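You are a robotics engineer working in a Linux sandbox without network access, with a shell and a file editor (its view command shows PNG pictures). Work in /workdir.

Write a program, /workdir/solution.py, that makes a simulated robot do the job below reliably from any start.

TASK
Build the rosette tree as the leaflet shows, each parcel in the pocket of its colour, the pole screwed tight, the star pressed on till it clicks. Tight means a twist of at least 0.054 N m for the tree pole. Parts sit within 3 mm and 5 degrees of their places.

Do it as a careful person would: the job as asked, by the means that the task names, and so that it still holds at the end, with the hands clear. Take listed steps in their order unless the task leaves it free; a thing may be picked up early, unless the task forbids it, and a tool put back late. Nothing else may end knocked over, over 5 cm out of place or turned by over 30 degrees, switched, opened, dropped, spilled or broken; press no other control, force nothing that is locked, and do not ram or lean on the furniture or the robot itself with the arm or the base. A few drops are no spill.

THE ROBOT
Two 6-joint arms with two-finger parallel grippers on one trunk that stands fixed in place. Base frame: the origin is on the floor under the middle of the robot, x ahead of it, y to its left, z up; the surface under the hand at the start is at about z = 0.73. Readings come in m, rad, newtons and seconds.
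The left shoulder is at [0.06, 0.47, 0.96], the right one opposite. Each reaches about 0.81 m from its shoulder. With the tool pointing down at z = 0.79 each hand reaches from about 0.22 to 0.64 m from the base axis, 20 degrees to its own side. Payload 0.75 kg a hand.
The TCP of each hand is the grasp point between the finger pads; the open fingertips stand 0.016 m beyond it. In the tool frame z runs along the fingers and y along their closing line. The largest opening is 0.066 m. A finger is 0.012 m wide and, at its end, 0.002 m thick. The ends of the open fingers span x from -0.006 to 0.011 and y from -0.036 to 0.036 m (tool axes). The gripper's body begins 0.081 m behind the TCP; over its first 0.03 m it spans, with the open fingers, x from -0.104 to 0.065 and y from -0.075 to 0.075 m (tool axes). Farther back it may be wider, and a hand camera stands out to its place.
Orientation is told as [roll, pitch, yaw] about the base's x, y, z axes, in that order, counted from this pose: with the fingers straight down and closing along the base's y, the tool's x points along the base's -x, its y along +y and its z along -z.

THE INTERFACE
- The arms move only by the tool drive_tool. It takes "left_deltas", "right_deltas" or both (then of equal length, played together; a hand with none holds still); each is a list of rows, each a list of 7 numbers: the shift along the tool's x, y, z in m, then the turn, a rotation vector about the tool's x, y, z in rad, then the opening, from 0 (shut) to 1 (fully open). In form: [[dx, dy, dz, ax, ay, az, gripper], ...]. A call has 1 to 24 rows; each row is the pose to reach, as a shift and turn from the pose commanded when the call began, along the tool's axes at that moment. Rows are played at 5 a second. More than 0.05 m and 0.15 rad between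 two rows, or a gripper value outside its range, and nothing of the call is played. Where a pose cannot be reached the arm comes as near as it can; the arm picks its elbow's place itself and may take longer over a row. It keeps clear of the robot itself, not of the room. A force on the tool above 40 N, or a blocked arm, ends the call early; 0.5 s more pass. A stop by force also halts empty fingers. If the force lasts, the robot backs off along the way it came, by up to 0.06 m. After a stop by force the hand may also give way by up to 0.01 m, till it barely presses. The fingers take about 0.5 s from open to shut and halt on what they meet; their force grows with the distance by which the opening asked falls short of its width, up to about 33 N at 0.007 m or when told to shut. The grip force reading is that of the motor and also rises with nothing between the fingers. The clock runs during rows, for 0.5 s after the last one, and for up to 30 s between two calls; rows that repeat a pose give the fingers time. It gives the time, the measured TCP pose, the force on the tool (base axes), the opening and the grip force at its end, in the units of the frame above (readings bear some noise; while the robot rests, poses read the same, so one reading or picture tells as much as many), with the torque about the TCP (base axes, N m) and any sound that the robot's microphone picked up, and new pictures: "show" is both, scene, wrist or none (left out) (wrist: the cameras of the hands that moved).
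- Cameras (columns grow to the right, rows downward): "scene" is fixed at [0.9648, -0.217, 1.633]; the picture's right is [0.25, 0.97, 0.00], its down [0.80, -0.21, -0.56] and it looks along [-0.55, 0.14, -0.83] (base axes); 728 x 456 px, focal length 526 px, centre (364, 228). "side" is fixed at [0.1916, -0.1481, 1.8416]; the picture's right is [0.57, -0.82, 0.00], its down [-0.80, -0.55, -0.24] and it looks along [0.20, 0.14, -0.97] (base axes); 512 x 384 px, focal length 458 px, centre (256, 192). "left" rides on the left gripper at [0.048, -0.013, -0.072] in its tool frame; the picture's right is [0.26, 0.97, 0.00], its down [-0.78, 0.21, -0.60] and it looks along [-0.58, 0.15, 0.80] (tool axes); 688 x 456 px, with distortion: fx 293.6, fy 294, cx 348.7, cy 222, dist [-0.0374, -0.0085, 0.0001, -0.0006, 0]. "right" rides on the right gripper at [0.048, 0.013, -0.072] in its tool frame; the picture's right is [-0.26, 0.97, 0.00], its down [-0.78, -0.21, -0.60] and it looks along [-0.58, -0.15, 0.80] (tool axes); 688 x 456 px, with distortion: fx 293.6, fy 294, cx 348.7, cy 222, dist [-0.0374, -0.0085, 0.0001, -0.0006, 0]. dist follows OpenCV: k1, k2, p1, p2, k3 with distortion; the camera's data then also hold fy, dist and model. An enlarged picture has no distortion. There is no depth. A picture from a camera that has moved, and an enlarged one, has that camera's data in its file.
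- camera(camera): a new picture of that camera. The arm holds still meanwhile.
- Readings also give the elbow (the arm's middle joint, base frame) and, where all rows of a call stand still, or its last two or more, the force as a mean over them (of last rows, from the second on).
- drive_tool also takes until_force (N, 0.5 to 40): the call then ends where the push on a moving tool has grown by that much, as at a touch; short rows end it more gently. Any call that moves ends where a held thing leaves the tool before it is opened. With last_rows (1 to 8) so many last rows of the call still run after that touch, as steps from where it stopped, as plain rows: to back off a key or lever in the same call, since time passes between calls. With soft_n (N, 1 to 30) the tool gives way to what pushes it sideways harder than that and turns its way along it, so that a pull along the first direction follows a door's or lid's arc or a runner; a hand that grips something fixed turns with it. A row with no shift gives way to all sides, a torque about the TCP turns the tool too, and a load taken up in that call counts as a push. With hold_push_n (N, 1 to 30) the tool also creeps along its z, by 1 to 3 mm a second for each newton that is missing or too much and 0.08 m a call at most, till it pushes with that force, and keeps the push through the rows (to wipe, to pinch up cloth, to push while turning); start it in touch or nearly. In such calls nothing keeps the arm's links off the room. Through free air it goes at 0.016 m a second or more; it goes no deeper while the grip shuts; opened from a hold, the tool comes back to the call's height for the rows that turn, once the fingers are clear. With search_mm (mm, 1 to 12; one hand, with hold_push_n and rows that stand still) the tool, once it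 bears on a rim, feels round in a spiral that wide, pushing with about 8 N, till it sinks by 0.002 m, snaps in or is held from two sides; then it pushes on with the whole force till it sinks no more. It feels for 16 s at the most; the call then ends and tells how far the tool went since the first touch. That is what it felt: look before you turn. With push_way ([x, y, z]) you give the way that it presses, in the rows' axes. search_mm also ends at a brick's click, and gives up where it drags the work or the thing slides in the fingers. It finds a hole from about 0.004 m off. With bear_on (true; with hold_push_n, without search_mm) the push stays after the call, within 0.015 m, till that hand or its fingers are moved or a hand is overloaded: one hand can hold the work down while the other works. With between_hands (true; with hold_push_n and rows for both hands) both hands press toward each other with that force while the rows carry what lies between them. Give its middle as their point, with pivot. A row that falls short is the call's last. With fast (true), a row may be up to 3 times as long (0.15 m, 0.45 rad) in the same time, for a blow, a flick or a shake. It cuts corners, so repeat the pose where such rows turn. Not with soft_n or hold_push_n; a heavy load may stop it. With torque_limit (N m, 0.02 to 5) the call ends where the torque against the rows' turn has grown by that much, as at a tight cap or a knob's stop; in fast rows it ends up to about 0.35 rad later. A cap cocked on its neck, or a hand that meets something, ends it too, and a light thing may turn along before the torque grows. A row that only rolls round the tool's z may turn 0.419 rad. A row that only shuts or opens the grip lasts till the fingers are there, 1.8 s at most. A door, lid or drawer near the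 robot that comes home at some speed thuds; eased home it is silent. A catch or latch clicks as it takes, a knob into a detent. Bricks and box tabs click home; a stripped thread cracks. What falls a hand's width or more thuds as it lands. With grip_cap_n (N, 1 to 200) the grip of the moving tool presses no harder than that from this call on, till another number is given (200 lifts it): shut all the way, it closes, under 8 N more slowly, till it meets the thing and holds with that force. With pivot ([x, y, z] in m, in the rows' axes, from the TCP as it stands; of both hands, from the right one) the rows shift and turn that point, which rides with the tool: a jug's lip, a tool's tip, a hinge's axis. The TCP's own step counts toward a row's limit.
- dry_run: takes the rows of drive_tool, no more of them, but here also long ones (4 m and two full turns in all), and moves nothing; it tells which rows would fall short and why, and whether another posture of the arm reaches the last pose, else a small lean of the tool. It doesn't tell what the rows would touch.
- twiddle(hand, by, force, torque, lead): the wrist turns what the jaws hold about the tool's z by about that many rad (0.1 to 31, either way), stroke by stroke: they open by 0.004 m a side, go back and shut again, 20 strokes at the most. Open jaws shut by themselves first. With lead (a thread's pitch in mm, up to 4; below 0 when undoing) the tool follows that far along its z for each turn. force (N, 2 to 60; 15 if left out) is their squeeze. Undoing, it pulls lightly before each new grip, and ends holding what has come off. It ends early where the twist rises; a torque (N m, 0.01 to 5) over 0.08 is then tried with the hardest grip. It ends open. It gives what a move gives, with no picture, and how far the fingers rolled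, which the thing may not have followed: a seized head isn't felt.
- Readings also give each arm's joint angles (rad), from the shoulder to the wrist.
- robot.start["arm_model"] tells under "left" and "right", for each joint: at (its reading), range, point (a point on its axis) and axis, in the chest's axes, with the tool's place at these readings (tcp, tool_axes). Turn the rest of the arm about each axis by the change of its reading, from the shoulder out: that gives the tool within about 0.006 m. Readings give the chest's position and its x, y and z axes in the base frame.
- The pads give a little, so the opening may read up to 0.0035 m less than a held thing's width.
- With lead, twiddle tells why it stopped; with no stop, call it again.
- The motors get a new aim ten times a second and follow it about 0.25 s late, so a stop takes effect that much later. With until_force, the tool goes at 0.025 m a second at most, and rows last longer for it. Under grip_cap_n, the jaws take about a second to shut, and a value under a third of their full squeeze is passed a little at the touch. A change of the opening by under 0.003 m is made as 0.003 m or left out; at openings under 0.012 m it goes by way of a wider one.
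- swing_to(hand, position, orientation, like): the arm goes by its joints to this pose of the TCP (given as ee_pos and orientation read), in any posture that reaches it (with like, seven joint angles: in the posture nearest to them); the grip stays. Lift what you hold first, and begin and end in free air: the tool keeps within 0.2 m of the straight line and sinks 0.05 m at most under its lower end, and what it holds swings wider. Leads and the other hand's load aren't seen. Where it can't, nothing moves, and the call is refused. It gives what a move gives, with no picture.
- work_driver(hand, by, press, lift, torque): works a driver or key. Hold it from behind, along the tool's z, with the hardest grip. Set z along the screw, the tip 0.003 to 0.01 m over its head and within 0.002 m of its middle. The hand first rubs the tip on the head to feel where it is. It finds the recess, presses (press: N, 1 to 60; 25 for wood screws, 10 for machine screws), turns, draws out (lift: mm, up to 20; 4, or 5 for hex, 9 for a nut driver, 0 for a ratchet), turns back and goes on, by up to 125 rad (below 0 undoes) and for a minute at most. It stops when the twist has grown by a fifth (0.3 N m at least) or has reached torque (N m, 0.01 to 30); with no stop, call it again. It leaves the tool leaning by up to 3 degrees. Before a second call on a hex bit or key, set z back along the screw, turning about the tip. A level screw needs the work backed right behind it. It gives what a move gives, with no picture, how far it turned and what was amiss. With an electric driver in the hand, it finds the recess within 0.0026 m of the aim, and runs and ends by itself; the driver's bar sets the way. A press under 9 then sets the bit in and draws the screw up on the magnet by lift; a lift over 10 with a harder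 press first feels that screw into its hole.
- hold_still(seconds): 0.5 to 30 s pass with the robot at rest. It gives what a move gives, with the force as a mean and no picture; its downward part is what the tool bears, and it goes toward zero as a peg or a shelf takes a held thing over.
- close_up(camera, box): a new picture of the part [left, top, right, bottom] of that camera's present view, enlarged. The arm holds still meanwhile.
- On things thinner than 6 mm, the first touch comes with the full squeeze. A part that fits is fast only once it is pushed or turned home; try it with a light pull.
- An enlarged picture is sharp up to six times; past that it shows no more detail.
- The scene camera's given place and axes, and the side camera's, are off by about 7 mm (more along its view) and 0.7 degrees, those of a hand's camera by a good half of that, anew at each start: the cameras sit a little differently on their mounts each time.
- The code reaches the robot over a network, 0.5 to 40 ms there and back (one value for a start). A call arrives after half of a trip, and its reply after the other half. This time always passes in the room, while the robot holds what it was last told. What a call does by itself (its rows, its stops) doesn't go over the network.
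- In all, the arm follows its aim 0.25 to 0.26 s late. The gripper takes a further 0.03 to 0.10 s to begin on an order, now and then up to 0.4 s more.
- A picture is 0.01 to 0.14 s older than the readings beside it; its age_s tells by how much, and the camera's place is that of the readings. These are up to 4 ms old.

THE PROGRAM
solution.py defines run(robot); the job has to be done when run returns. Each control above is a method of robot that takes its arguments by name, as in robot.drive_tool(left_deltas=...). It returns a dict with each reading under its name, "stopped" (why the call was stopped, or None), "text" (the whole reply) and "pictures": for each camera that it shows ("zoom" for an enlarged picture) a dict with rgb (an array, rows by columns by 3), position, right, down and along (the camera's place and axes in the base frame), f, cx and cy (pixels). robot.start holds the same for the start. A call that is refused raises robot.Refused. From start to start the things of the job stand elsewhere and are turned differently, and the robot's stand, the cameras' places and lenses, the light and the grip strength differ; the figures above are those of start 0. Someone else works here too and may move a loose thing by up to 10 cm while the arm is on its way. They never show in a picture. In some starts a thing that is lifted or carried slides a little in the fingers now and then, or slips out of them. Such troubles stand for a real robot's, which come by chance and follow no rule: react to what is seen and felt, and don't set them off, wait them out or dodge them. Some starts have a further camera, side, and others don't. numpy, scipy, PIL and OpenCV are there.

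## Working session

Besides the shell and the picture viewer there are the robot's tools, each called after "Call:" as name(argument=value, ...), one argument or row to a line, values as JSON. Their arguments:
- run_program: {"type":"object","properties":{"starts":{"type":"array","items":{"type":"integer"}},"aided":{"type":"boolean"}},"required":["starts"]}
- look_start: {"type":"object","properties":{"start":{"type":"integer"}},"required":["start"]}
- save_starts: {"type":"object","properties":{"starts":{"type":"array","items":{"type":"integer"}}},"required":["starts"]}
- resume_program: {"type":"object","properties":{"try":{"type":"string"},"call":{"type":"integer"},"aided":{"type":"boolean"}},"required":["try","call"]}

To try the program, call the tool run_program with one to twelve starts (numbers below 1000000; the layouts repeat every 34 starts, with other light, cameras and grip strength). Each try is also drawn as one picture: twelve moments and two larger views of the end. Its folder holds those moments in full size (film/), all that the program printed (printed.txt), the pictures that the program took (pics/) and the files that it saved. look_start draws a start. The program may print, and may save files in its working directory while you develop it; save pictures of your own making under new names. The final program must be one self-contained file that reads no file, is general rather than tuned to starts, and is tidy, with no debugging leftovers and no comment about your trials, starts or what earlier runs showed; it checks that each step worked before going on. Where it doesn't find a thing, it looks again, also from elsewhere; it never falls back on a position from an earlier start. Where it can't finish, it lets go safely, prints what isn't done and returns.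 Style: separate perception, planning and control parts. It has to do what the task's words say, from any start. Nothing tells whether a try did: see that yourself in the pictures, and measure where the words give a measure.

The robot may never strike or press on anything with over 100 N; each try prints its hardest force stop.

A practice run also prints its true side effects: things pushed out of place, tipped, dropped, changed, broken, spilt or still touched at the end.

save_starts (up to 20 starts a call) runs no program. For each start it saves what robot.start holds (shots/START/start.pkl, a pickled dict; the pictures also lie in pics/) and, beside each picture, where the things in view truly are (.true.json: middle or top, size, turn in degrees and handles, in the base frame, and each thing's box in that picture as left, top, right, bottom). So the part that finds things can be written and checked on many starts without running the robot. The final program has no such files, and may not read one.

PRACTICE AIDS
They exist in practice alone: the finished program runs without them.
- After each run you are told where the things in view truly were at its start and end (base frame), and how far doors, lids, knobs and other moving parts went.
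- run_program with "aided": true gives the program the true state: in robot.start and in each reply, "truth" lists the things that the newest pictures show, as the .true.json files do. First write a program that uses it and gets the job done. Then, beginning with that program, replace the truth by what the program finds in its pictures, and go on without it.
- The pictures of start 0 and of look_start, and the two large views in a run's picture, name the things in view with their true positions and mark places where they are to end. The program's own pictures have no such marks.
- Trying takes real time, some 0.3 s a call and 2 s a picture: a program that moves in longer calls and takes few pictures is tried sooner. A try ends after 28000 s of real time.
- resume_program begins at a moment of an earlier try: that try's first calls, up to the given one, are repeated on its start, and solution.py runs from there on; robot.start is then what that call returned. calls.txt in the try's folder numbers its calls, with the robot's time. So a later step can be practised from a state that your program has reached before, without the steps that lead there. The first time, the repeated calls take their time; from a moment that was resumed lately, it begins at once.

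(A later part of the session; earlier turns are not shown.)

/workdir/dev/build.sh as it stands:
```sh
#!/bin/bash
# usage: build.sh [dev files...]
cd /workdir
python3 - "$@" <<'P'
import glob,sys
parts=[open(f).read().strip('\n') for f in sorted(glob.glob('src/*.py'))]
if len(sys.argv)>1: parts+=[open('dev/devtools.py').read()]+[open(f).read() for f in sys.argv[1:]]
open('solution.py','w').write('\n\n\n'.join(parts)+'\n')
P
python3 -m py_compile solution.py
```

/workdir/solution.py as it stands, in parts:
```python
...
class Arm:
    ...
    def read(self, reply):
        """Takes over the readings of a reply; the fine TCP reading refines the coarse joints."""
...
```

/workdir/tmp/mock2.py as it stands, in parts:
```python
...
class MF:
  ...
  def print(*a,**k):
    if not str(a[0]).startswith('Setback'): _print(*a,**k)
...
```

```bash
cd /workdir && dev/build.sh && awk 'length>120{print FILENAME": "FNR}' solution.py; python3 - <<'E'
import re,ast,collections
s=open('solution.py').read(); t=ast.parse(s)
names=set()
for n in ast.walk(t):
    if isinstance(n,(ast.FunctionDef,ast.ClassDef)): names.add(n.name)
    elif isinstance(n,ast.Name) and isinstance(n.ctx,ast.Store): names.add(n.id)
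    elif isinstance(n,ast.Attribute) and isinstance(n.ctx,ast.Store): names.add(n.attr)
    elif isinstance(n,ast.arg): names.add(n.arg)
    elif isinstance(n,ast.alias): names.add(n.asname or n.name)
c=collections.Counter(re.findall(r'\w+',s))
print([n for n in names if c[n]<2]); print(len(s.splitlines()))
E
python3 -m pyflakes solution.py 2>&1 | head; for r in 224 227 229 230; do echo $r; grep -i -E "star|snap|thud|DROP" runs/064_start$r/log.txt | tail -12 | cut -c1-200; done
```

```text
['__matmul__']
2840
python3.13: No module named pyflakes
224
#1802 2917s ERRAND gold star right lean 1.4 cost 2.0 at [376.8 -136.7 748.6] 
#1809 2923s    g198 check_lying gold_star n1 sup 0.76 d [0.5 0.9 -0.5] [-1.2 -0.5 -0.2]
#1814 2935s    g199 check_lying gold_star n2 sup 0.73 d [0.1 -0.1 -0.3] [-0.1 -0.6 -0.1]
#1825 2994s DELIVER gold star 5
#1833 3003s    g200 check_held gold_star n1 sup 0.71 d [-0.3 -1.6 3.2] [-0.6 0.5 0.0]
#1841 3017s    g203 watch_entry gold_star n2 sup 0.82 d [-1.2 -2.0 -0.0] [-0.1 1.3 0.2]
#1856 3067s    g204 enter gold_star n1 sup 0.74 d [0.2 -0.1 0.1] [0.0 0.1 0.2]
#1865 3090s    g205 check_lying gold_star n1 sup 0.83 d [0.3 -0.5 -2.1] [-0.1 -0.8 -0.1]
#1880 3127s    press 8 [0.1 0.5 -1.3] [ -7.4 -13.3  11.2] ['heard: snap']
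227
#2076 3080s    g217 check_held gold_star n1 sup 0.88 d [0.6 0.9 -0.0] [0.1 1.5 -0.5]
#2085 3087s    g218 check_lying gold_star n1 sup 0.91 d [1.4 1.1 -1.9] [-3.0 5.4 -0.7]
#2085 3088s ERRAND gold star right lean 1.4 cost 0.3 at [343.7 -302.5 750.1] 
#2090 3097s    g219 check_lying gold_star n1 sup 0.66 d [2.6 0.4 -0.7] [-0.3 -0.4 -0.5]
#2095 3112s    g220 check_lying gold_star n2 sup 0.71 d [-0.0 0.0 0.1] [0.1 0.4 0.2]
#2102 3137s DELIVER gold star 5
#2110 3144s    g221 check_held gold_star n1 sup 0.77 d [0.3 0.7 -0.2] [-0.3 0.3 0.3]
#2118 3156s    g224 watch_entry gold_star n2 sup 0.84 d [-1.5 -1.1 0.7] [0.1 0.5 -0.3]
#2132 3175s    g225 enter gold_star n1 sup 0.83 d [0.0 0.5 0.2] [-0.3 -0.0 0.0]
#2141 3212s    g226 enter gold_star n1 sup 0.81 d [0.2 0.5 0.1] [-0.3 -0.1 0.1]
#2150 3233s    g227 check_lying gold_star n1 sup 0.84 d [0.7 0.8 -1.2] [0.2 -0.8 0.3]
#2159 3248s    press 4 [0.1 -0.1 -1.3] [ 0.4 -0.2  8. ] ['heard: snap']
229
#2088 3325s    g214 check_lying gold_star n2 sup 0.79 d [0.0 0.1 -0.5] [-1.9 0.1 0.0]
#2098 3357s    g215 check_held gold_star n1 sup 0.68 d [1.0 0.9 -0.9] [-0.1 0.5 1.7]
#2107 3365s    g216 check_lying gold_star n1 sup 0.86 d [-1.8 0.1 -3.5] [1.2 -3.9 1.1]
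#2107 3365s ERRAND gold star right lean 1.4 cost 0.5 at [394.7 -302.5 749.6] 
#2111 3370s    g217 check_lying gold_star n1 sup 0.82 d [-2.2 1.6 0.0] [1.9 -2.0 0.8]
#2116 3375s    g218 check_lying gold_star n2 sup 0.74 d [-0.0 -0.6 1.1] [-0.6 -0.1 -0.2]
#2127 3425s DELIVER gold star 5
#2132 3431s    g219 check_held gold_star n1 sup 0.72 d [0.2 -0.1 -0.3] [-1.2 -0.7 2.6]
#2140 3443s    g222 watch_entry gold_star n2 sup 0.71 d [-0.4 3.2 -0.1] [-0.9 0.6 3.1]
#2151 3482s    g223 enter gold_star n1 sup 0.80 d [-0.1 0.0 0.8] [-0.5 -0.1 -0.4]
#2160 3510s    g224 check_lying gold_star n1 sup 0.88 d [1.6 -0.6 -1.4] [-0.0 -0.8 -0.7]
#2174 3548s    press 6 [-0.4 -0.5 -4.1] [-6.2 -9.3  6.6] ['heard: snap']
230
#1885 2973s TROUBLE the gold star does not sit well in the hand
#1896 2986s    g203 check_lying gold_star n1 sup 0.90 d [6.7 -2.4 -2.8] [-2.8 -0.2 10.6]
#1896 2986s ERRAND gold star right lean 1.4 cost 0.3 at [300.9 -258.4 747.9] 
#1900 2992s    g204 check_lying gold_star n1 sup 0.76 d [-0.1 2.6 -0.5] [0.8 -5.5 1.2]
#1905 3004s    g205 check_lying gold_star n2 sup 0.68 d [-0.9 -0.3 1.4] [-0.6 0.1 -0.2]
#1912 3031s DELIVER gold star 5
#1916 3036s    g206 check_held gold_star n1 sup 0.78 d [0.2 0.9 -1.1] [1.7 -0.1 0.4]
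#1925 3051s    g209 watch_entry gold_star n2 sup 0.83 d [0.3 1.3 0.9] [-0.4 1.3 -0.7]
#1938 3080s    g210 enter gold_star n1 sup 0.81 d [-0.5 -0.8 0.1] [0.1 1.1 0.3]
#1943 3100s    g211 enter gold_star n1 sup 0.81 d [-0.8 -1.0 -0.2] [-0.1 1.0 0.3]
#1952 3126s    g212 check_lying gold_star n1 sup 0.93 d [0.9 -0.5 -1.6] [0.0 -1.2 0.4]
#1965 3150s    press 4 [-0.0 -0.4 -1.4] [3.6 6.8 8.7] ['heard: snap']
```

View /workdir/runs/064_start227/film.png

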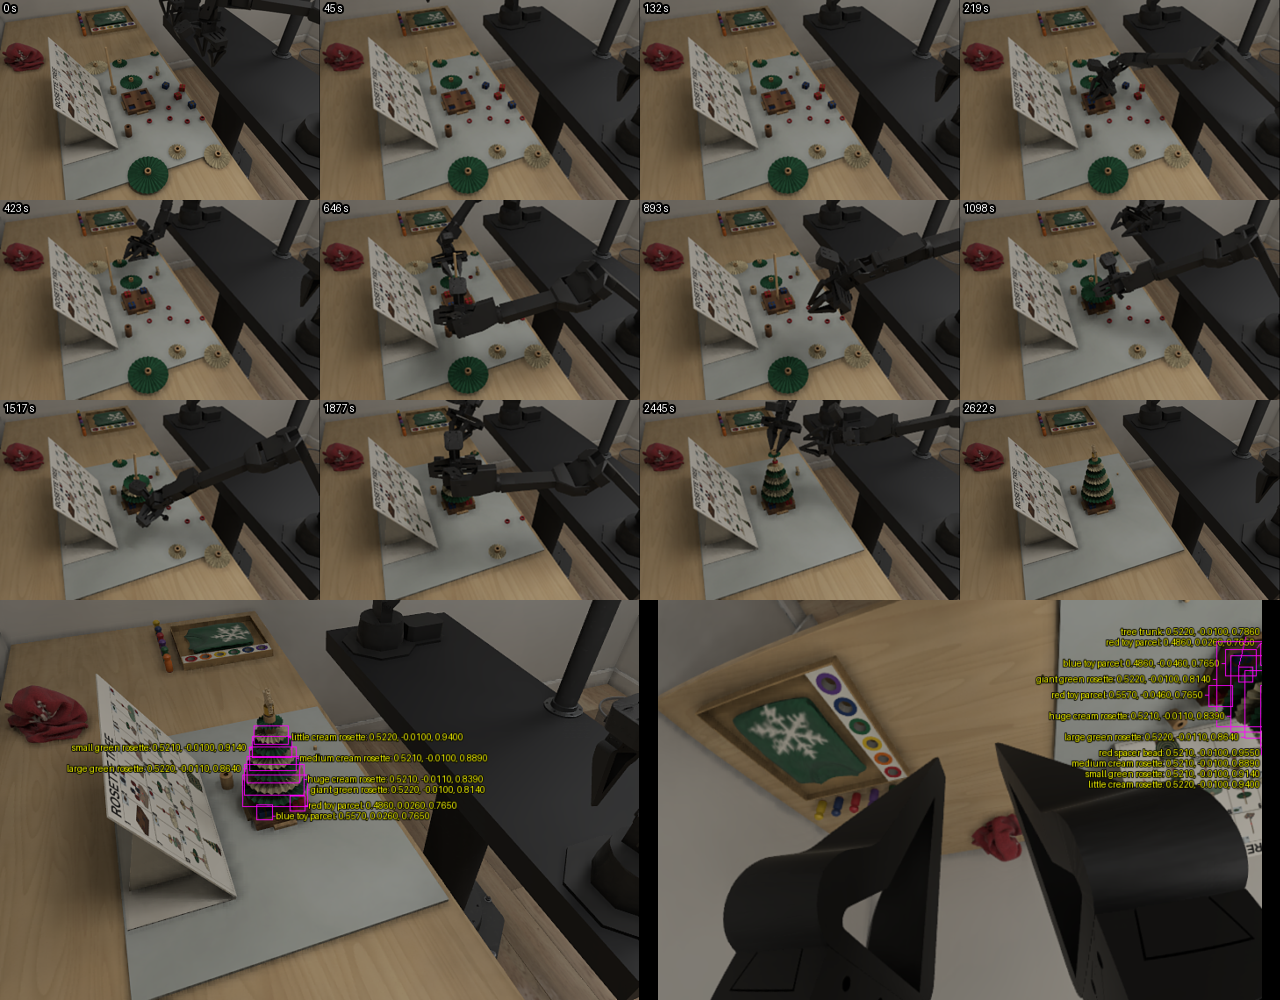

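```bash
cd /workdir && dev/build.sh dev/harness.py && rm -rf src_bak_065 && cp -r src src_bak_065 && pgrep -fa python | head
```

```text
(no output)
```

Call:
run_program(
  starts=[30,31,32,33,205,209,210,211,216,217,220,222],
)

```text
start 30: the program ran to its end; ended at 2061 s after 1569 calls; force stops 0; side effects: none; picture: runs/065_start30/film.png
truly, at the start (base frame, m): red toy parcel middle [0.299, -0.149, 0.751], turned 10.0 degrees; blue toy parcel middle [0.313, 0.086, 0.751], turned -7.0 degrees; red toy parcel middle [0.405, 0.098, 0.751], turned 123.0 degrees; blue toy parcel middle [0.37, -0.214, 0.751], turned 107.0 degrees; tree trunk middle [0.612, 0.152, 0.764], turned -94.0 degrees; giant green rosette middle [0.631, 0.303, 0.751], turned 166.0 degrees; red spacer bead middle [0.305, 0.296, 0.744], turned 94.0 degrees; huge cream rosette middle [0.603, -0.348, 0.751], turned -152.0 degrees; red spacer bead middle [0.498, 0.234, 0.744], turned 140.0 degrees; large green rosette middle [0.492, -0.167, 0.75], turned -90.0 degrees; red spacer bead middle [0.31, 0.249, 0.744], turned 65.0 degrees; medium cream rosette middle [0.511, 0.133, 0.75], turned -162.0 degrees; red spacer bead middle [0.622, 0.044, 0.744], turned 112.0 degrees; small green rosette middle [0.436, -0.328, 0.75], turned 173.0 degrees; red spacer bead middle [0.363, 0.01, 0.744], turned -38.0 degrees; little cream rosette middle [0.467, 0.32, 0.749], turned 148.0 degrees
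truly, at the end (base frame, m): red toy parcel middle [0.486, 0.025, 0.765], turned 0.0 degrees; blue toy parcel middle [0.557, 0.025, 0.765], turned 90.0 degrees; red toy parcel middle [0.557, -0.047, 0.765], turned 90.0 degrees; blue toy parcel middle [0.486, -0.047, 0.765], turned 90.0 degrees; tree trunk middle [0.521, -0.011, 0.786], turned -98.0 degrees; giant green rosette middle [0.521, -0.01, 0.814], turned 127.0 degrees; huge cream rosette middle [0.521, -0.01, 0.839], turned -129.0 degrees; red spacer bead middle [0.521, -0.01, 0.93], turned 65.0 degrees; large green rosette middle [0.521, -0.011, 0.864], turned -86.0 degrees; red spacer bead middle [0.521, -0.01, 0.905], turned 93.0 degrees; medium cream rosette middle [0.521, -0.01, 0.889], turned -172.0 degrees; red spacer bead middle [0.521, -0.011, 0.831], turned 51.0 degrees; small green rosette middle [0.521, -0.01, 0.914], turned 161.0 degrees; red spacer bead middle [0.522, -0.011, 0.955], turned 39.0 degrees; little cream rosette middle [0.521, -0.01, 0.94], turned 128.0 degrees; red spacer bead middle [0.521, -0.011, 0.855], turned -8.0 degrees
Setback: the tiny green rosette has shifted.
The tree is built.
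calls 1545 real 3481s

start 31: the program ran to its end; ended at 2144 s after 1735 calls; force stops 0; side effects: none; picture: runs/065_start31/film.png
truly, at the start (base frame, m): red toy parcel middle [0.471, -0.17, 0.751], turned 160.0 degrees; blue toy parcel middle [0.357, 0.009, 0.751], turned -152.0 degrees; red toy parcel middle [0.441, -0.092, 0.751], turned -76.0 degrees; blue toy parcel middle [0.41, -0.149, 0.751], turned -140.0 degrees; tree trunk middle [0.633, 0.083, 0.764], turned -122.0 degrees; giant green rosette middle [0.66, 0.206, 0.751], turned -97.0 degrees; red spacer bead middle [0.446, 0.1, 0.744], turned 18.0 degrees; huge cream rosette middle [0.698, -0.458, 0.751], turned 24.0 degrees; red spacer bead middle [0.398, 0.139, 0.744], turned -148.0 degrees; large green rosette middle [0.542, -0.267, 0.75], turned -90.0 degrees; red spacer bead middle [0.441, 0.057, 0.744], turned 88.0 degrees; medium cream rosette middle [0.542, 0.04, 0.75], turned -90.0 degrees; red spacer bead middle [0.419, 0.002, 0.744], turned 157.0 degrees; small green rosette middle [0.44, -0.426, 0.75], turned 89.0 degrees; red spacer bead middle [0.354, -0.091, 0.744], turned -95.0 degrees; little cream rosette middle [0.53, 0.207, 0.749], turned -155.0 degrees
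truly, at the end (base frame, m): red toy parcel middle [0.607, -0.146, 0.765], turned 179.0 degrees; blue toy parcel middle [0.608, -0.074, 0.765], turned 89.0 degrees; red toy parcel middle [0.537, -0.074, 0.765], turned 179.0 degrees; blue toy parcel middle [0.536, -0.145, 0.765], turned 89.0 degrees; tree trunk middle [0.573, -0.11, 0.786], turned -176.0 degrees; giant green rosette middle [0.572, -0.11, 0.814], turned -114.0 degrees; red spacer bead middle [0.572, -0.11, 0.905], turned -9.0 degrees; huge cream rosette middle [0.571, -0.11, 0.839], turned 68.0 degrees; red spacer bead middle [0.571, -0.11, 0.93], turned 128.0 degrees; large green rosette middle [0.572, -0.11, 0.864], turned -98.0 degrees; medium cream rosette middle [0.572, -0.109, 0.889], turned -52.0 degrees; red spacer bead middle [0.572, -0.11, 0.955], turned -171.0 degrees; small green rosette middle [0.572, -0.11, 0.914], turned 126.0 degrees; red spacer bead middle [0.572, -0.11, 0.856], turned -158.0 degrees; little cream rosette middle [0.572, -0.11, 0.94], turned 82.0 degrees; red spacer bead middle [0.572, -0.11, 0.831], turned 113.0 degrees
Setback: the blue parcel does not go into its pocket.
Setback: the blue parcel does not sit well in the hand.
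Setback: the blue parcel has tipped in the hand.
Setback: the red parcel does not lie as it was seen.
The tree is built.
calls 1715 real 3523s

start 32: the program ran to its end; ended at 2264 s after 1798 calls; force stops 0; side effects: none; picture: runs/065_start32/film.png
truly, at the start (base frame, m): red toy parcel middle [0.303, -0.112, 0.751], turned 33.0 degrees; blue toy parcel middle [0.416, 0.085, 0.751], turned 137.0 degrees; red toy parcel middle [0.321, -0.019, 0.751], turned -112.0 degrees; blue toy parcel middle [0.311, -0.16, 0.751], turned -12.0 degrees; tree trunk middle [0.631, 0.191, 0.764], turned 77.0 degrees; giant green rosette middle [0.614, 0.3, 0.751], turned -180.0 degrees; red spacer bead middle [0.403, 0.206, 0.744], turned -169.0 degrees; huge cream rosette middle [0.552, -0.354, 0.751], turned -70.0 degrees; red spacer bead middle [0.447, 0.218, 0.744], turned 66.0 degrees; large green rosette middle [0.492, -0.167, 0.75], turned -90.0 degrees; red spacer bead middle [0.371, 0.146, 0.744], turned 21.0 degrees; medium cream rosette middle [0.492, 0.14, 0.75], turned -90.0 degrees; red spacer bead middle [0.301, 0.047, 0.744], turned 101.0 degrees; small green rosette middle [0.37, -0.35, 0.75], turned -19.0 degrees; red spacer bead middle [0.345, 0.078, 0.744], turned -92.0 degrees; little cream rosette middle [0.432, 0.316, 0.749], turned 36.0 degrees
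truly, at the end (base frame, m): red toy parcel middle [0.487, 0.026, 0.765], turned 0.0 degrees; blue toy parcel middle [0.557, 0.025, 0.765], turned 90.0 degrees; red toy parcel middle [0.557, -0.045, 0.765], turned -90.0 degrees; blue toy parcel middle [0.486, -0.045, 0.765], turned 180.0 degrees; tree trunk middle [0.522, -0.01, 0.786], turned -8.0 degrees; giant green rosette middle [0.521, -0.009, 0.814], turned 131.0 degrees; red spacer bead middle [0.522, -0.01, 0.905], turned -161.0 degrees; huge cream rosette middle [0.521, -0.01, 0.839], turned -39.0 degrees; red spacer bead middle [0.522, -0.01, 0.93], turned 37.0 degrees; large green rosette middle [0.522, -0.01, 0.864], turned -79.0 degrees; red spacer bead middle [0.522, -0.009, 0.88], turned 52.0 degrees; medium cream rosette middle [0.522, -0.009, 0.889], turned -101.0 degrees; red spacer bead middle [0.522, -0.01, 0.831], turned 97.0 degrees; small green rosette middle [0.522, -0.01, 0.914], turned -12.0 degrees; red spacer bead middle [0.522, -0.01, 0.855], turned -109.0 degrees; little cream rosette middle [0.521, -0.009, 0.94], turned 35.0 degrees
Setback: not all parts have been found.
Setback: the red parcel does not go into its pocket.
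Setback: the red parcel cannot be brought on as it is held.
Setback: the huge cream rosette is not in the hand.
The tree is built.
calls 1775 real 3673s

start 33: the program ran to its end; ended at 1932 s after 1499 calls; force stops 0; side effects: none; picture: runs/065_start33/film.png
truly, at the start (base frame, m): red toy parcel middle [0.318, -0.105, 0.751], turned -135.0 degrees; blue toy parcel middle [0.321, 0.098, 0.751], turned -21.0 degrees; red toy parcel middle [0.368, 0.067, 0.751], turned 158.0 degrees; blue toy parcel middle [0.363, -0.22, 0.751], turned 118.0 degrees; tree trunk middle [0.588, 0.156, 0.764], turned -141.0 degrees; giant green rosette middle [0.577, 0.308, 0.751], turned -10.0 degrees; red spacer bead middle [0.304, 0.265, 0.744], turned -126.0 degrees; huge cream rosette middle [0.636, -0.368, 0.749], turned -51.0 degrees; red spacer bead middle [0.364, 0.323, 0.744], turned -135.0 degrees; large green rosette middle [0.492, -0.167, 0.75], turned -90.0 degrees; red spacer bead middle [0.446, 0.341, 0.74], turned -119.0 degrees; medium cream rosette middle [0.421, 0.155, 0.75], turned 156.0 degrees; red spacer bead middle [0.428, 0.061, 0.744], turned -166.0 degrees; small green rosette middle [0.487, -0.354, 0.75], turned 144.0 degrees; red spacer bead middle [0.302, 0.022, 0.744], turned 171.0 degrees; little cream rosette middle [0.447, 0.28, 0.749], turned -90.0 degrees
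truly, at the end (base frame, m): red toy parcel middle [0.557, -0.047, 0.765], turned 89.0 degrees; blue toy parcel middle [0.558, 0.025, 0.765], turned 89.0 degrees; red toy parcel middle [0.487, 0.026, 0.765], turned 89.0 degrees; blue toy parcel middle [0.486, -0.046, 0.765], turned -1.0 degrees; tree trunk middle [0.522, -0.01, 0.786], turned -112.0 degrees; giant green rosette middle [0.522, -0.01, 0.814], turned -37.0 degrees; red spacer bead middle [0.522, -0.01, 0.88], turned -125.0 degrees; huge cream rosette middle [0.521, -0.01, 0.839], turned -67.0 degrees; red spacer bead middle [0.522, -0.01, 0.831], turned 174.0 degrees; large green rosette middle [0.522, -0.01, 0.864], turned -141.0 degrees; medium cream rosette middle [0.521, -0.01, 0.889], turned 132.0 degrees; red spacer bead middle [0.521, -0.01, 0.905], turned -130.0 degrees; small green rosette middle [0.522, -0.01, 0.914], turned 130.0 degrees; red spacer bead middle [0.521, -0.01, 0.855], turned 174.0 degrees; little cream rosette middle [0.522, -0.01, 0.94], turned -97.0 degrees; red spacer bead middle [0.522, -0.01, 0.955], turned 7.0 degrees
Setback: the pole's stud does not go into the base.
The tree is built.
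calls 1481 real 3406s

start 205: the program ran to its end; ended at 1906 s after 1455 calls; force stops 0; side effects: none; picture: runs/065_start205/film.png
truly, at the start (base frame, m): red toy parcel middle [0.565, -0.138, 0.751], turned 140.0 degrees; blue toy parcel middle [0.38, -0.04, 0.751], turned 21.0 degrees; red toy parcel middle [0.561, -0.069, 0.751], turned -109.0 degrees; blue toy parcel middle [0.269, -0.233, 0.751], turned -56.0 degrees; tree trunk middle [0.576, 0.016, 0.764], turned 20.0 degrees; giant green rosette middle [0.525, 0.226, 0.751], turned -2.0 degrees; red spacer bead middle [0.263, 0.142, 0.744], turned 93.0 degrees; huge cream rosette middle [0.497, -0.458, 0.751], turned -18.0 degrees; red spacer bead middle [0.381, 0.114, 0.744], turned -124.0 degrees; large green rosette middle [0.442, -0.267, 0.75], turned -90.0 degrees; red spacer bead middle [0.354, 0.158, 0.744], turned -21.0 degrees; medium cream rosette middle [0.442, 0.04, 0.75], turned -90.0 degrees; red spacer bead middle [0.283, -0.119, 0.744], turned -120.0 degrees; small green rosette middle [0.277, -0.437, 0.75], turned -110.0 degrees; red spacer bead middle [0.331, -0.037, 0.744], turned -118.0 degrees; little cream rosette middle [0.387, 0.317, 0.74], turned -56.0 degrees
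truly, at the end (base frame, m): red toy parcel middle [0.507, -0.146, 0.765], turned 179.0 degrees; blue toy parcel middle [0.508, -0.075, 0.765], turned -1.0 degrees; red toy parcel middle [0.437, -0.074, 0.765], turned -91.0 degrees; blue toy parcel middle [0.436, -0.145, 0.765], turned 179.0 degrees; tree trunk middle [0.472, -0.109, 0.786], turned 6.0 degrees; giant green rosette middle [0.472, -0.11, 0.814], turned -51.0 degrees; red spacer bead middle [0.472, -0.11, 0.905], turned -9.0 degrees; huge cream rosette middle [0.472, -0.11, 0.839], turned 0.0 degrees; red spacer bead middle [0.472, -0.11, 0.855], turned -83.0 degrees; large green rosette middle [0.472, -0.11, 0.864], turned -98.0 degrees; red spacer bead middle [0.472, -0.11, 0.88], turned -54.0 degrees; medium cream rosette middle [0.472, -0.11, 0.889], turned -99.0 degrees; red spacer bead middle [0.472, -0.109, 0.831], turned 174.0 degrees; small green rosette middle [0.472, -0.11, 0.914], turned 174.0 degrees; red spacer bead middle [0.472, -0.11, 0.93], turned -6.0 degrees; little cream rosette middle [0.472, -0.109, 0.94], turned -99.0 degrees
Setback: a pose is out of the right arm's reach.
The tree is built.
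calls 1444 real 3110s

start 209: the program ran to its end; ended at 2143 s after 1690 calls; force stops 0; side effects: none; picture: runs/065_start209/film.png
truly, at the start (base frame, m): red toy parcel middle [0.36, -0.136, 0.751], turned 157.0 degrees; blue toy parcel middle [0.276, 0.049, 0.751], turned -32.0 degrees; red toy parcel middle [0.569, -0.052, 0.751], turned -116.0 degrees; blue toy parcel middle [0.545, -0.234, 0.751], turned 135.0 degrees; tree trunk middle [0.567, 0.004, 0.764], turned -104.0 degrees; giant green rosette middle [0.532, 0.202, 0.751], turned -90.0 degrees; red spacer bead middle [0.443, 0.367, 0.735], turned 123.0 degrees; huge cream rosette middle [0.571, -0.416, 0.749], turned -99.0 degrees; red spacer bead middle [0.367, 0.095, 0.744], turned 81.0 degrees; large green rosette middle [0.442, -0.217, 0.75], turned -90.0 degrees; red spacer bead middle [0.251, 0.173, 0.744], turned -5.0 degrees; medium cream rosette middle [0.442, 0.09, 0.75], turned -90.0 degrees; red spacer bead middle [0.256, -0.035, 0.744], turned -129.0 degrees; small green rosette middle [0.395, -0.4, 0.75], turned 68.0 degrees; red spacer bead middle [0.302, -0.008, 0.744], turned -50.0 degrees; little cream rosette middle [0.328, 0.219, 0.749], turned 49.0 degrees
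truly, at the end (base frame, m): red toy parcel middle [0.507, -0.096, 0.765], turned 179.0 degrees; blue toy parcel middle [0.508, -0.025, 0.765], turned 179.0 degrees; red toy parcel middle [0.437, -0.024, 0.765], turned -91.0 degrees; blue toy parcel middle [0.436, -0.095, 0.765], turned 89.0 degrees; tree trunk middle [0.472, -0.06, 0.786], turned -117.0 degrees; giant green rosette middle [0.472, -0.06, 0.814], turned -100.0 degrees; red spacer bead middle [0.472, -0.06, 0.831], turned 60.0 degrees; huge cream rosette middle [0.472, -0.06, 0.839], turned -47.0 degrees; red spacer bead middle [0.472, -0.06, 0.93], turned 83.0 degrees; large green rosette middle [0.471, -0.06, 0.864], turned -100.0 degrees; red spacer bead middle [0.472, -0.06, 0.905], turned -96.0 degrees; medium cream rosette middle [0.472, -0.06, 0.889], turned -53.0 degrees; red spacer bead middle [0.472, -0.06, 0.955], turned -54.0 degrees; small green rosette middle [0.472, -0.06, 0.914], turned 52.0 degrees; red spacer bead middle [0.472, -0.06, 0.88], turned -7.0 degrees; little cream rosette middle [0.472, -0.06, 0.94], turned 79.0 degrees
Setback: the blue parcel does not lie as it was seen.
Setback: the pole's stud does not go into the base.
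Setback: the watching hand does not find its bearings.
The tree is built.
calls 1670 real 3458s

start 210: the program ran to its end; ended at 2017 s after 1573 calls; force stops 0; side effects: none; picture: runs/065_start210/film.png
truly, at the start (base frame, m): red toy parcel middle [0.413, -0.203, 0.751], turned -59.0 degrees; blue toy parcel middle [0.379, -0.14, 0.751], turned 172.0 degrees; red toy parcel middle [0.325, -0.133, 0.751], turned 25.0 degrees; blue toy parcel middle [0.345, -0.203, 0.751], turned -112.0 degrees; tree trunk middle [0.62, -0.057, 0.764], turned -116.0 degrees; giant green rosette middle [0.611, 0.173, 0.751], turned -107.0 degrees; red spacer bead middle [0.443, 0.131, 0.744], turned 127.0 degrees; huge cream rosette middle [0.504, -0.478, 0.751], turned 0.0 degrees; red spacer bead middle [0.384, 0.17, 0.744], turned 82.0 degrees; large green rosette middle [0.498, -0.331, 0.75], turned 127.0 degrees; red spacer bead middle [0.316, 0.179, 0.744], turned 52.0 degrees; medium cream rosette middle [0.492, -0.01, 0.75], turned -90.0 degrees; red spacer bead middle [0.392, -0.056, 0.744], turned -126.0 degrees; small green rosette middle [0.391, -0.501, 0.75], turned -91.0 degrees; red spacer bead middle [0.616, -0.112, 0.744], turned 28.0 degrees; little cream rosette middle [0.459, 0.214, 0.745], turned -73.0 degrees
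truly, at the end (base frame, m): red toy parcel middle [0.487, -0.123, 0.765], turned 179.0 degrees; blue toy parcel middle [0.559, -0.124, 0.765], turned 179.0 degrees; red toy parcel middle [0.557, -0.196, 0.765], turned -91.0 degrees; blue toy parcel middle [0.485, -0.195, 0.765], turned -91.0 degrees; tree trunk middle [0.522, -0.16, 0.786], turned -50.0 degrees; giant green rosette middle [0.521, -0.16, 0.814], turned 171.0 degrees; huge cream rosette middle [0.522, -0.16, 0.839], turned 83.0 degrees; red spacer bead middle [0.522, -0.16, 0.955], turned 84.0 degrees; large green rosette middle [0.522, -0.159, 0.864], turned 145.0 degrees; red spacer bead middle [0.522, -0.16, 0.905], turned 37.0 degrees; medium cream rosette middle [0.522, -0.16, 0.889], turned -31.0 degrees; red spacer bead middle [0.522, -0.16, 0.831], turned -97.0 degrees; small green rosette middle [0.522, -0.16, 0.914], turned -27.0 degrees; red spacer bead middle [0.521, -0.16, 0.855], turned 114.0 degrees; little cream rosette middle [0.522, -0.16, 0.94], turned -176.0 degrees; red spacer bead middle [0.522, -0.16, 0.88], turned 37.0 degrees
Setback: the blue parcel does not go into its pocket.
The tree is built.
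calls 1558 real 3505s

start 211: the program ran to its end; ended at 2120 s after 1599 calls; force stops 0; side effects: none; picture: runs/065_start211/film.png
truly, at the start (base frame, m): red toy parcel middle [0.366, -0.262, 0.751], turned -96.0 degrees; blue toy parcel middle [0.3, -0.115, 0.751], turned 164.0 degrees; red toy parcel middle [0.422, -0.169, 0.751], turned -17.0 degrees; blue toy parcel middle [0.573, -0.392, 0.751], turned 177.0 degrees; tree trunk middle [0.617, -0.148, 0.764], turned 73.0 degrees; giant green rosette middle [0.605, 0.131, 0.751], turned -115.0 degrees; red spacer bead middle [0.429, 0.144, 0.74], turned 167.0 degrees; huge cream rosette middle [0.609, -0.564, 0.75], turned 175.0 degrees; red spacer bead middle [0.358, 0.132, 0.744], turned -113.0 degrees; large green rosette middle [0.492, -0.367, 0.75], turned -90.0 degrees; red spacer bead middle [0.378, 0.053, 0.744], turned -9.0 degrees; medium cream rosette middle [0.492, -0.06, 0.75], turned -90.0 degrees; red spacer bead middle [0.361, -0.219, 0.744], turned -117.0 degrees; small green rosette middle [0.424, -0.566, 0.748], turned -87.0 degrees; red spacer bead middle [0.39, -0.098, 0.744], turned -127.0 degrees; little cream rosette middle [0.447, 0.08, 0.749], turned -90.0 degrees
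truly, at the end (base frame, m): red toy parcel middle [0.487, -0.173, 0.765], turned 179.0 degrees; blue toy parcel middle [0.486, -0.245, 0.765], turned 179.0 degrees; red toy parcel middle [0.557, -0.246, 0.765], turned -1.0 degrees; blue toy parcel middle [0.558, -0.175, 0.765], turned 179.0 degrees; tree trunk middle [0.522, -0.21, 0.786], turned 97.0 degrees; giant green rosette middle [0.522, -0.21, 0.814], turned -158.0 degrees; red spacer bead middle [0.522, -0.21, 0.955], turned 124.0 degrees; huge cream rosette middle [0.522, -0.21, 0.839], turned 157.0 degrees; red spacer bead middle [0.522, -0.21, 0.855], turned 157.0 degrees; large green rosette middle [0.522, -0.21, 0.864], turned -111.0 degrees; red spacer bead middle [0.522, -0.21, 0.905], turned -113.0 degrees; medium cream rosette middle [0.522, -0.209, 0.889], turned -110.0 degrees; red spacer bead middle [0.521, -0.21, 0.93], turned -129.0 degrees; small green rosette middle [0.521, -0.21, 0.914], turned -69.0 degrees; red spacer bead middle [0.522, -0.21, 0.831], turned -158.0 degrees; little cream rosette middle [0.522, -0.21, 0.94], turned -126.0 degrees
Setback: the pole's stud does not go into the base.
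Setback: a pose is out of the right arm's reach.
Setback: a pose is out of the right arm's reach.
NO TWIN
The tree is built.
calls 1580 real 3483s

start 216: the program ran to its end; ended at 1985 s after 1581 calls; force stops 0; side effects: none; picture: runs/065_start216/film.png
truly, at the start (base frame, m): red toy parcel middle [0.327, -0.159, 0.751], turned 47.0 degrees; blue toy parcel middle [0.317, -0.027, 0.751], turned 49.0 degrees; red toy parcel middle [0.317, -0.091, 0.751], turned 102.0 degrees; blue toy parcel middle [0.322, -0.257, 0.751], turned 43.0 degrees; tree trunk middle [0.609, 0.052, 0.764], turned -48.0 degrees; giant green rosette middle [0.604, 0.219, 0.751], turned -171.0 degrees; red spacer bead middle [0.374, 0.179, 0.744], turned 117.0 degrees; huge cream rosette middle [0.622, -0.462, 0.75], turned -15.0 degrees; red spacer bead middle [0.299, 0.143, 0.744], turned -100.0 degrees; large green rosette middle [0.492, -0.267, 0.75], turned -90.0 degrees; red spacer bead middle [0.415, 0.249, 0.735], turned 86.0 degrees; medium cream rosette middle [0.497, 0.062, 0.75], turned 143.0 degrees; red spacer bead middle [0.397, -0.021, 0.744], turned -48.0 degrees; small green rosette middle [0.457, -0.379, 0.75], turned 175.0 degrees; red spacer bead middle [0.412, -0.11, 0.744], turned -90.0 degrees; little cream rosette middle [0.47, 0.172, 0.749], turned 1.0 degrees
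truly, at the end (base frame, m): red toy parcel middle [0.487, -0.075, 0.765], turned -90.0 degrees; blue toy parcel middle [0.557, -0.075, 0.765], turned 90.0 degrees; red toy parcel middle [0.557, -0.146, 0.765], turned 90.0 degrees; blue toy parcel middle [0.486, -0.146, 0.765], turned 90.0 degrees; tree trunk middle [0.521, -0.11, 0.786], turned -40.0 degrees; giant green rosette middle [0.522, -0.111, 0.814], turned 157.0 degrees; huge cream rosette middle [0.521, -0.11, 0.839], turned 41.0 degrees; large green rosette middle [0.521, -0.11, 0.864], turned -67.0 degrees; medium cream rosette middle [0.522, -0.11, 0.889], turned 127.0 degrees; small green rosette middle [0.522, -0.111, 0.914], turned -144.0 degrees; little cream rosette middle [0.522, -0.11, 0.94], turned -35.0 degrees; red spacer bead middle [0.522, -0.111, 0.855], turned -141.0 degrees; tiny green rosette middle [0.522, -0.11, 0.965], turned -39.0 degrees; tree pole middle [0.522, -0.11, 0.872], turned -48.0 degrees; gold tree star middle [0.522, -0.11, 1.004], turned 90.0 degrees
Setback: the fingers do not get round the red bead.
The tree is built.
calls 1562 real 3552s

start 217: the program ran to its end; ended at 1903 s after 1530 calls; force stops 0; side effects: none; picture: runs/065_start217/film.png
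truly, at the start (base frame, m): red toy parcel middle [0.429, -0.184, 0.751], turned -2.0 degrees; blue toy parcel middle [0.314, -0.006, 0.751], turned 120.0 degrees; red toy parcel middle [0.326, -0.095, 0.751], turned -82.0 degrees; blue toy parcel middle [0.375, -0.131, 0.751], turned 168.0 degrees; tree trunk middle [0.588, 0.08, 0.764], turned 101.0 degrees; giant green rosette middle [0.588, 0.208, 0.751], turned 131.0 degrees; red spacer bead middle [0.3, 0.144, 0.744], turned 54.0 degrees; huge cream rosette middle [0.587, -0.38, 0.751], turned -90.0 degrees; red spacer bead middle [0.403, 0.264, 0.735], turned -73.0 degrees; large green rosette middle [0.492, -0.267, 0.75], turned -90.0 degrees; red spacer bead middle [0.326, 0.04, 0.744], turned -22.0 degrees; medium cream rosette middle [0.509, 0.047, 0.75], turned 81.0 degrees; red spacer bead middle [0.403, 0.008, 0.744], turned -82.0 degrees; small green rosette middle [0.442, -0.4, 0.75], turned -90.0 degrees; red spacer bead middle [0.434, -0.046, 0.744], turned 25.0 degrees; little cream rosette middle [0.4, 0.125, 0.749], turned -167.0 degrees
truly, at the end (base frame, m): red toy parcel middle [0.557, -0.147, 0.765], turned -1.0 degrees; blue toy parcel middle [0.558, -0.075, 0.765], turned -1.0 degrees; red toy parcel middle [0.487, -0.074, 0.765], turned -91.0 degrees; blue toy parcel middle [0.486, -0.146, 0.765], turned 89.0 degrees; tree trunk middle [0.522, -0.11, 0.786], turned 95.0 degrees; giant green rosette middle [0.522, -0.111, 0.814], turned 113.0 degrees; red spacer bead middle [0.521, -0.11, 0.905], turned 7.0 degrees; huge cream rosette middle [0.521, -0.11, 0.839], turned -67.0 degrees; red spacer bead middle [0.522, -0.11, 0.955], turned -52.0 degrees; large green rosette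 middle [0.521, -0.11, 0.864], turned -31.0 degrees; red spacer bead middle [0.522, -0.11, 0.88], turned -64.0 degrees; medium cream rosette middle [0.521, -0.11, 0.889], turned 142.0 degrees; red spacer bead middle [0.521, -0.11, 0.856], turned -35.0 degrees; small green rosette middle [0.522, -0.11, 0.914], turned -98.0 degrees; red spacer bead middle [0.522, -0.11, 0.93], turned 108.0 degrees; little cream rosette middle [0.521, -0.11, 0.94], turned -141.0 degrees
The tree is built.
calls 1512 real 3076s

start 220: the program ran to its end; ended at 1972 s after 1559 calls; force stops 0; side effects: none; picture: runs/065_start220/film.png
truly, at the start (base frame, m): red toy parcel middle [0.297, -0.091, 0.751], turned -99.0 degrees; blue toy parcel middle [0.355, -0.017, 0.751], turned -114.0 degrees; red toy parcel middle [0.297, -0.028, 0.751], turned -85.0 degrees; blue toy parcel middle [0.357, -0.266, 0.751], turned -91.0 degrees; tree trunk middle [0.557, 0.04, 0.764], turned -90.0 degrees; giant green rosette middle [0.532, 0.202, 0.751], turned -90.0 degrees; red spacer bead middle [0.417, 0.339, 0.735], turned 95.0 degrees; huge cream rosette middle [0.547, -0.411, 0.75], turned 6.0 degrees; red spacer bead middle [0.263, 0.102, 0.744], turned 139.0 degrees; large green rosette middle [0.442, -0.217, 0.75], turned -90.0 degrees; red spacer bead middle [0.281, 0.309, 0.735], turned 30.0 degrees; medium cream rosette middle [0.364, 0.084, 0.75], turned 72.0 degrees; red spacer bead middle [0.241, -0.013, 0.741], turned -146.0 degrees; small green rosette middle [0.408, -0.374, 0.75], turned 24.0 degrees; red spacer bead middle [0.362, -0.06, 0.744], turned -90.0 degrees; little cream rosette middle [0.375, 0.247, 0.749], turned 5.0 degrees
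truly, at the end (base frame, m): red toy parcel middle [0.437, -0.024, 0.765], turned -1.0 degrees; blue toy parcel middle [0.436, -0.095, 0.765], turned 179.0 degrees; red toy parcel middle [0.507, -0.096, 0.765], turned -91.0 degrees; blue toy parcel middle [0.508, -0.024, 0.765], turned 179.0 degrees; tree trunk middle [0.472, -0.059, 0.786], turned -101.0 degrees; giant green rosette middle [0.472, -0.06, 0.814], turned -155.0 degrees; red spacer bead middle [0.472, -0.06, 0.831], turned 37.0 degrees; huge cream rosette middle [0.472, -0.06, 0.839], turned -8.0 degrees; red spacer bead middle [0.472, -0.06, 0.855], turned 163.0 degrees; large green rosette middle [0.472, -0.06, 0.864], turned -97.0 degrees; red spacer bead middle [0.471, -0.06, 0.88], turned 38.0 degrees; medium cream rosette middle [0.472, -0.06, 0.889], turned 119.0 degrees; red spacer bead middle [0.472, -0.06, 0.955], turned -8.0 degrees; small green rosette middle [0.472, -0.06, 0.914], turned -3.0 degrees; red spacer bead middle [0.471, -0.06, 0.905], turned -142.0 degrees; little cream rosette middle [0.471, -0.06, 0.94], turned -4.0 degrees
Setback: the pole's stud does not go into the base.
The tree is built.
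calls 1534 real 3459s

start 222: the program ran to its end; ended at 2165 s after 1659 calls; force stops 0; side effects: none; picture: runs/065_start222/film.png
truly, at the start (base frame, m): red toy parcel middle [0.354, -0.067, 0.751], turned -88.0 degrees; blue toy parcel middle [0.42, 0.133, 0.751], turned 157.0 degrees; red toy parcel middle [0.376, 0.042, 0.751], turned -147.0 degrees; blue toy parcel middle [0.458, -0.041, 0.751], turned 131.0 degrees; tree trunk middle [0.625, 0.15, 0.764], turned 153.0 degrees; giant green rosette middle [0.718, 0.347, 0.751], turned 161.0 degrees; red spacer bead middle [0.419, 0.304, 0.744], turned -75.0 degrees; huge cream rosette middle [0.638, -0.302, 0.751], turned -2.0 degrees; red spacer bead middle [0.459, 0.26, 0.744], turned -50.0 degrees; large green rosette middle [0.542, -0.117, 0.75], turned -90.0 degrees; red spacer bead middle [0.567, 0.369, 0.744], turned -82.0 degrees; medium cream rosette middle [0.54, 0.282, 0.75], turned 78.0 degrees; red spacer bead middle [0.364, 0.127, 0.744], turned 170.0 degrees; small green rosette middle [0.491, -0.336, 0.746], turned -178.0 degrees; red spacer bead middle [0.478, 0.068, 0.744], turned -60.0 degrees; little cream rosette middle [0.433, 0.446, 0.74], turned -126.0 degrees
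truly, at the end (base frame, m): red toy parcel middle [0.536, 0.075, 0.765], turned 0.0 degrees; blue toy parcel middle [0.607, 0.075, 0.765], turned -90.0 degrees; red toy parcel middle [0.607, 0.004, 0.765], turned -90.0 degrees; blue toy parcel middle [0.537, 0.003, 0.765], turned -180.0 degrees; tree trunk middle [0.572, 0.04, 0.786], turned -154.0 degrees; giant green rosette middle [0.572, 0.039, 0.814], turned -173.0 degrees; red spacer bead middle [0.572, 0.039, 0.831], turned -62.0 degrees; huge cream rosette middle [0.572, 0.039, 0.839], turned -19.0 degrees; red spacer bead middle [0.572, 0.039, 0.855], turned -39.0 degrees; large green rosette middle [0.572, 0.04, 0.864], turned -126.0 degrees; red spacer bead middle [0.572, 0.04, 0.905], turned -132.0 degrees; medium cream rosette middle [0.572, 0.04, 0.889], turned 93.0 degrees; red spacer bead middle [0.572, 0.04, 0.88], turned -171.0 degrees; small green rosette middle [0.572, 0.04, 0.914], turned -171.0 degrees; red spacer bead middle [0.572, 0.04, 0.955], turned -80.0 degrees; little cream rosette middle [0.572, 0.04, 0.94], turned -173.0 degrees
Setback: the blue parcel does not go into its pocket.
Setback: the red parcel does not go into its pocket.
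Setback: the medium cream rosette is not in the hand.
The tree is built.
calls 1644 real 3717s
```

```bash
cd /workdir; for r in 30 31 32 33 205 209 210 211 216 217 220 222; do echo "== $r"; grep -E "snap|thud|DROP|crack|TWIN|twin" runs/065_start$r/log.txt | cut -c1-150 | tail -5; grep "check_lying gold_star" runs/065_start$r/log.txt | tail -1 | cut -c1-120; done; cat dev/harness.py | grep -n -i -E "twin|squeeze|gap" 
```

```text
== 30
#517 1302s    twin [('left', np.float64(0.0)), ('right', np.float64(0.2))]
#543 1341s    TWIN 33.1 33.0 0.0062 0.0062 [] []
#1540 3470s    press 4 [0.4 0.3 -1.5] [1.5 0.9 9.7] ['heard: snap']
#1527 3447s    g216 check_lying gold_star n1 sup 0.89 d [1.7 0.4 -1.7] [0.1 -1.3 2.9]
== 31
#615 1258s    twin [('left', np.float64(2.2)), ('right', np.float64(2.7))]
#649 1296s    TWIN 25.8 25.9 0.0084 0.0084 [] []
#1710 3510s    press 4 [-0.3 0.2 -0.9] [1.7 1.6 9.9] ['heard: snap']
#1697 3483s    g232 check_lying gold_star n1 sup 0.92 d [1.3 0.4 -2.4] [-0.0 -1.5 0.5]
== 32
#645 1288s    twin [('left', np.float64(0.0)), ('right', np.float64(0.2))]
#671 1325s    TWIN 33.1 33.5 0.0084 0.0062 [] []
#1770 3663s    press 6 [1.0 0.7 -1.6] [-2.2 -3.2 10.9] ['heard: snap']
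#1756 3610s    g210 check_lying gold_star n1 sup 0.91 d [-0.3 -0.4 -1.7] [-0.0 -0.8 0.5]
== 33
#515 1208s    twin [('left', np.float64(0.0)), ('right', np.float64(0.2))]
#543 1245s    TWIN 29.8 29.3 0.0068 0.0068 [] []
#1476 3391s    press 2 [-0.3 0.7 -2.6] [-2.3 -2.8  5.2] ['heard: snap']
#1464 3365s    g211 check_lying gold_star n1 sup 0.90 d [0.1 0.3 -1.6] [0.2 -0.5 0.8]
== 205
#457 1075s    twin [('left', np.float64(0.0)), ('right', np.float64(0.2))]
#484 1111s    TWIN 30.2 29.5 0.0063 0.0065 [] []
#1439 3094s    press 8 [-0.2 0.1 -2.2] [-2.8 -4.4 11.5] ['heard: snap']
#1426 3054s    g205 check_lying gold_star n1 sup 0.86 d [0.8 0.6 -2.1] [0.1 -0.7 0.8]
== 209
#680 1461s    twin [('left', np.float64(0.0)), ('right', np.float64(0.2))]
#709 1495s    TWIN 24.3 24.1 0.008 0.0063 [] []
#1665 3442s    press 8 [0.1 0.3 -1.8] [-2.  -1.7 11.5] ['heard: snap']
#1652 3399s    g227 check_lying gold_star n1 sup 0.88 d [0.1 0.2 -1.7] [-0.0 -0.7 0.2]
== 210
#515 1226s    twin [('left', np.float64(4.8)), ('right', np.float64(0.6))]
#543 1263s    TWIN 32.5 33.1 0.0068 0.0084 [] []
#1553 3490s    press 6 [0.1 -0.1 -2.8] [3.6 4.4 8.6] ['heard: snap']
#1541 3461s    g226 check_lying gold_star n1 sup 0.92 d [1.0 -0.1 -1.4] [0.2 -1.2 1.2]
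== 211
#653 1516s    twin []
#1575 3467s    press 6 [-0.4 0.3 -1.5] [2.7 4.2 9. ] ['heard: snap']
#1564 3435s    g227 check_lying gold_star n1 sup 0.94 d [0.6 -0.8 -1.6] [0.1 -0.6 -1.0]
== 216
#489 1173s    twin [('left', np.float64(0.4)), ('right', np.float64(0.2))]
#517 1212s    TWIN 27.5 27.7 0.0067 0.0063 [] []
#1557 3538s    press 4 [-0.1 -0.1 -1.5] [-3.  -5.3  6.4] ['heard: snap']
#1544 3510s    g223 check_lying gold_star n1 sup 0.88 d [-0.4 0.3 -2.0] [0.2 -0.8 0.9]
== 217
#492 1105s    twin [('left', np.float64(0.3)), ('right', np.float64(0.2))]
#518 1140s    TWIN 27.4 28.5 0.007 0.0066 [] []
#1507 3059s    press 4 [-0.0 0.3 -1.3] [1.7 3.6 8.4] ['heard: snap']
#1494 3033s    g217 check_lying gold_star n1 sup 0.94 d [1.3 -0.5 -1.5] [-0.0 -0.4 0.6]
== 220
#517 1192s    twin [('left', np.float64(0.0)), ('right', np.float64(0.2))]
#544 1228s    TWIN 28.8 29.3 0.0065 0.0065 [] []
#1529 3441s    press 4 [-0.3 -0.4 -1.3] [0.9 3.6 8.6] ['heard: snap']
#1518 3403s    g212 check_lying gold_star n1 sup 0.88 d [0.0 0.7 -2.5] [0.4 -0.5 0.2]
== 222
#635 1442s    twin [('left', np.float64(0.1)), ('right', np.float64(0.8))]
#662 1477s    TWIN 32.6 31.9 0.0065 0.0065 [] []
#1628 3688s    g223 check_lying gold_star n1 sup 0.86 d [0.3 -0.6 -1.3] [0.3 -1.1 -0.1]
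75:wrap_method(Arm,'turn_with_mate',None,lambda s,r,*a:log('   TWIN',s.squeeze,s.mate.squeeze,s.width,s.mate.width,s.sounds,s.mate.sounds))
76:wrap_method(Planner,'twin_stroke',None,lambda s,r:DEV.robot and (log('   twin',[(x.arm.side,round(x.cost,1)) for x in r]),r or print('NO TWIN')))
83:wrap_method(Builder,'pole_gap',None,lambda s,r,*a:log('   GAP %.2f'%(r*1e3)))
```

```bash
cd /workdir && grep -n -E "TROUBLE|Setback|ERRAND|DELIVER|gap|TWIN" runs/065_start211/log.txt | sed -n 8,62p | cut -c1-170
```

```text
99:#236 445s DELIVER red parcel 5
116:#259 482s ERRAND wood pole right lean 1.4 cost 0.0 at [609.5 -311.0 756.4] 
127:#276 510s DELIVER wood pole 10
155:#318 593s TROUBLE the pole's stud does not go into the base
157:#319 598s DELIVER wood pole 9
277:#503 1140s TROUBLE a pose is out of the right arm's reach
315:#577 1326s TROUBLE a pose is out of the right arm's reach
358:#653 1524s ERRAND brown trunk right lean 0.92 cost 1.5 at [619.1 -148.4 765.0] 
368:#674 1555s DELIVER brown trunk 5
396:#716 1620s ERRAND giant green rosette left lean 0.78 cost 4.6 at [607.6 130.9 747.3] spot [328.5 -26.5 764.4]
413:#750 1659s ERRAND giant green rosette right lean 0.92 cost 0.3 at [328.5 -27.9 746.9] 
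423:#770 1687s DELIVER giant green rosette 5
456:#817 1799s ERRAND red bead right lean 0.92 cost 0.2 at [392.7 -99.2 743.5] 
466:#837 1821s DELIVER red bead 5
484:#871 1871s ERRAND huge cream rosette right lean 0.92 cost 0.3 at [611.7 -563.3 745.9] 
498:#894 1894s DELIVER huge cream rosette 5
526:#936 1998s ERRAND red bead right lean 0.78 cost 0.2 at [359.8 131.4 745.7] 
536:#955 2020s DELIVER red bead 5
553:#985 2065s ERRAND large green rosette right lean 0.92 cost 0.2 at [495.6 -367.6 744.8] 
563:#1004 2085s DELIVER large green rosette 5
590:#1042 2193s ERRAND red bead right lean 0.78 cost 0.2 at [414.2 -265.6 745.5] 
600:#1061 2215s DELIVER red bead 5
621:#1098 2269s ERRAND medium cream rosette right lean 0.78 cost 0.3 at [494.4 -60.0 745.4] 
632:#1118 2294s DELIVER medium cream rosette 5
663:#1160 2418s ERRAND red bead right lean 0.78 cost 0.2 at [379.9 53.3 745.1] 
673:#1179 2440s DELIVER red bead 5
693:#1212 2509s ERRAND small green rosette right lean 0.92 cost 0.2 at [426.7 -565.4 742.5] 
703:#1231 2547s DELIVER small green rosette 5
726:#1266 2672s ERRAND red bead right lean 0.78 cost 0.3 at [363.2 -219.8 745.4] 
736:#1285 2696s DELIVER red bead 5
755:#1318 2758s ERRAND little cream rosette right lean 0.78 cost 0.2 at [450.0 80.2 742.9] 
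765:#1336 2777s DELIVER little cream rosette 5
804:#1386 2925s ERRAND red bead right lean 1.5 cost 3.7 at [431.2 143.2 740.5] 
814:#1405 2955s DELIVER red bead 5
831:#1435 3006s ERRAND tiny green rosette right lean 0.78 cost 0.0 at [334.0 -494.3 743.4] 
842:#1454 3027s DELIVER tiny green rosette 5
879:#1504 3240s ERRAND gold star right lean 1.4 cost 0.4 at [307.0 -269.9 751.5] 
889:#1522 3299s DELIVER gold star 5
```

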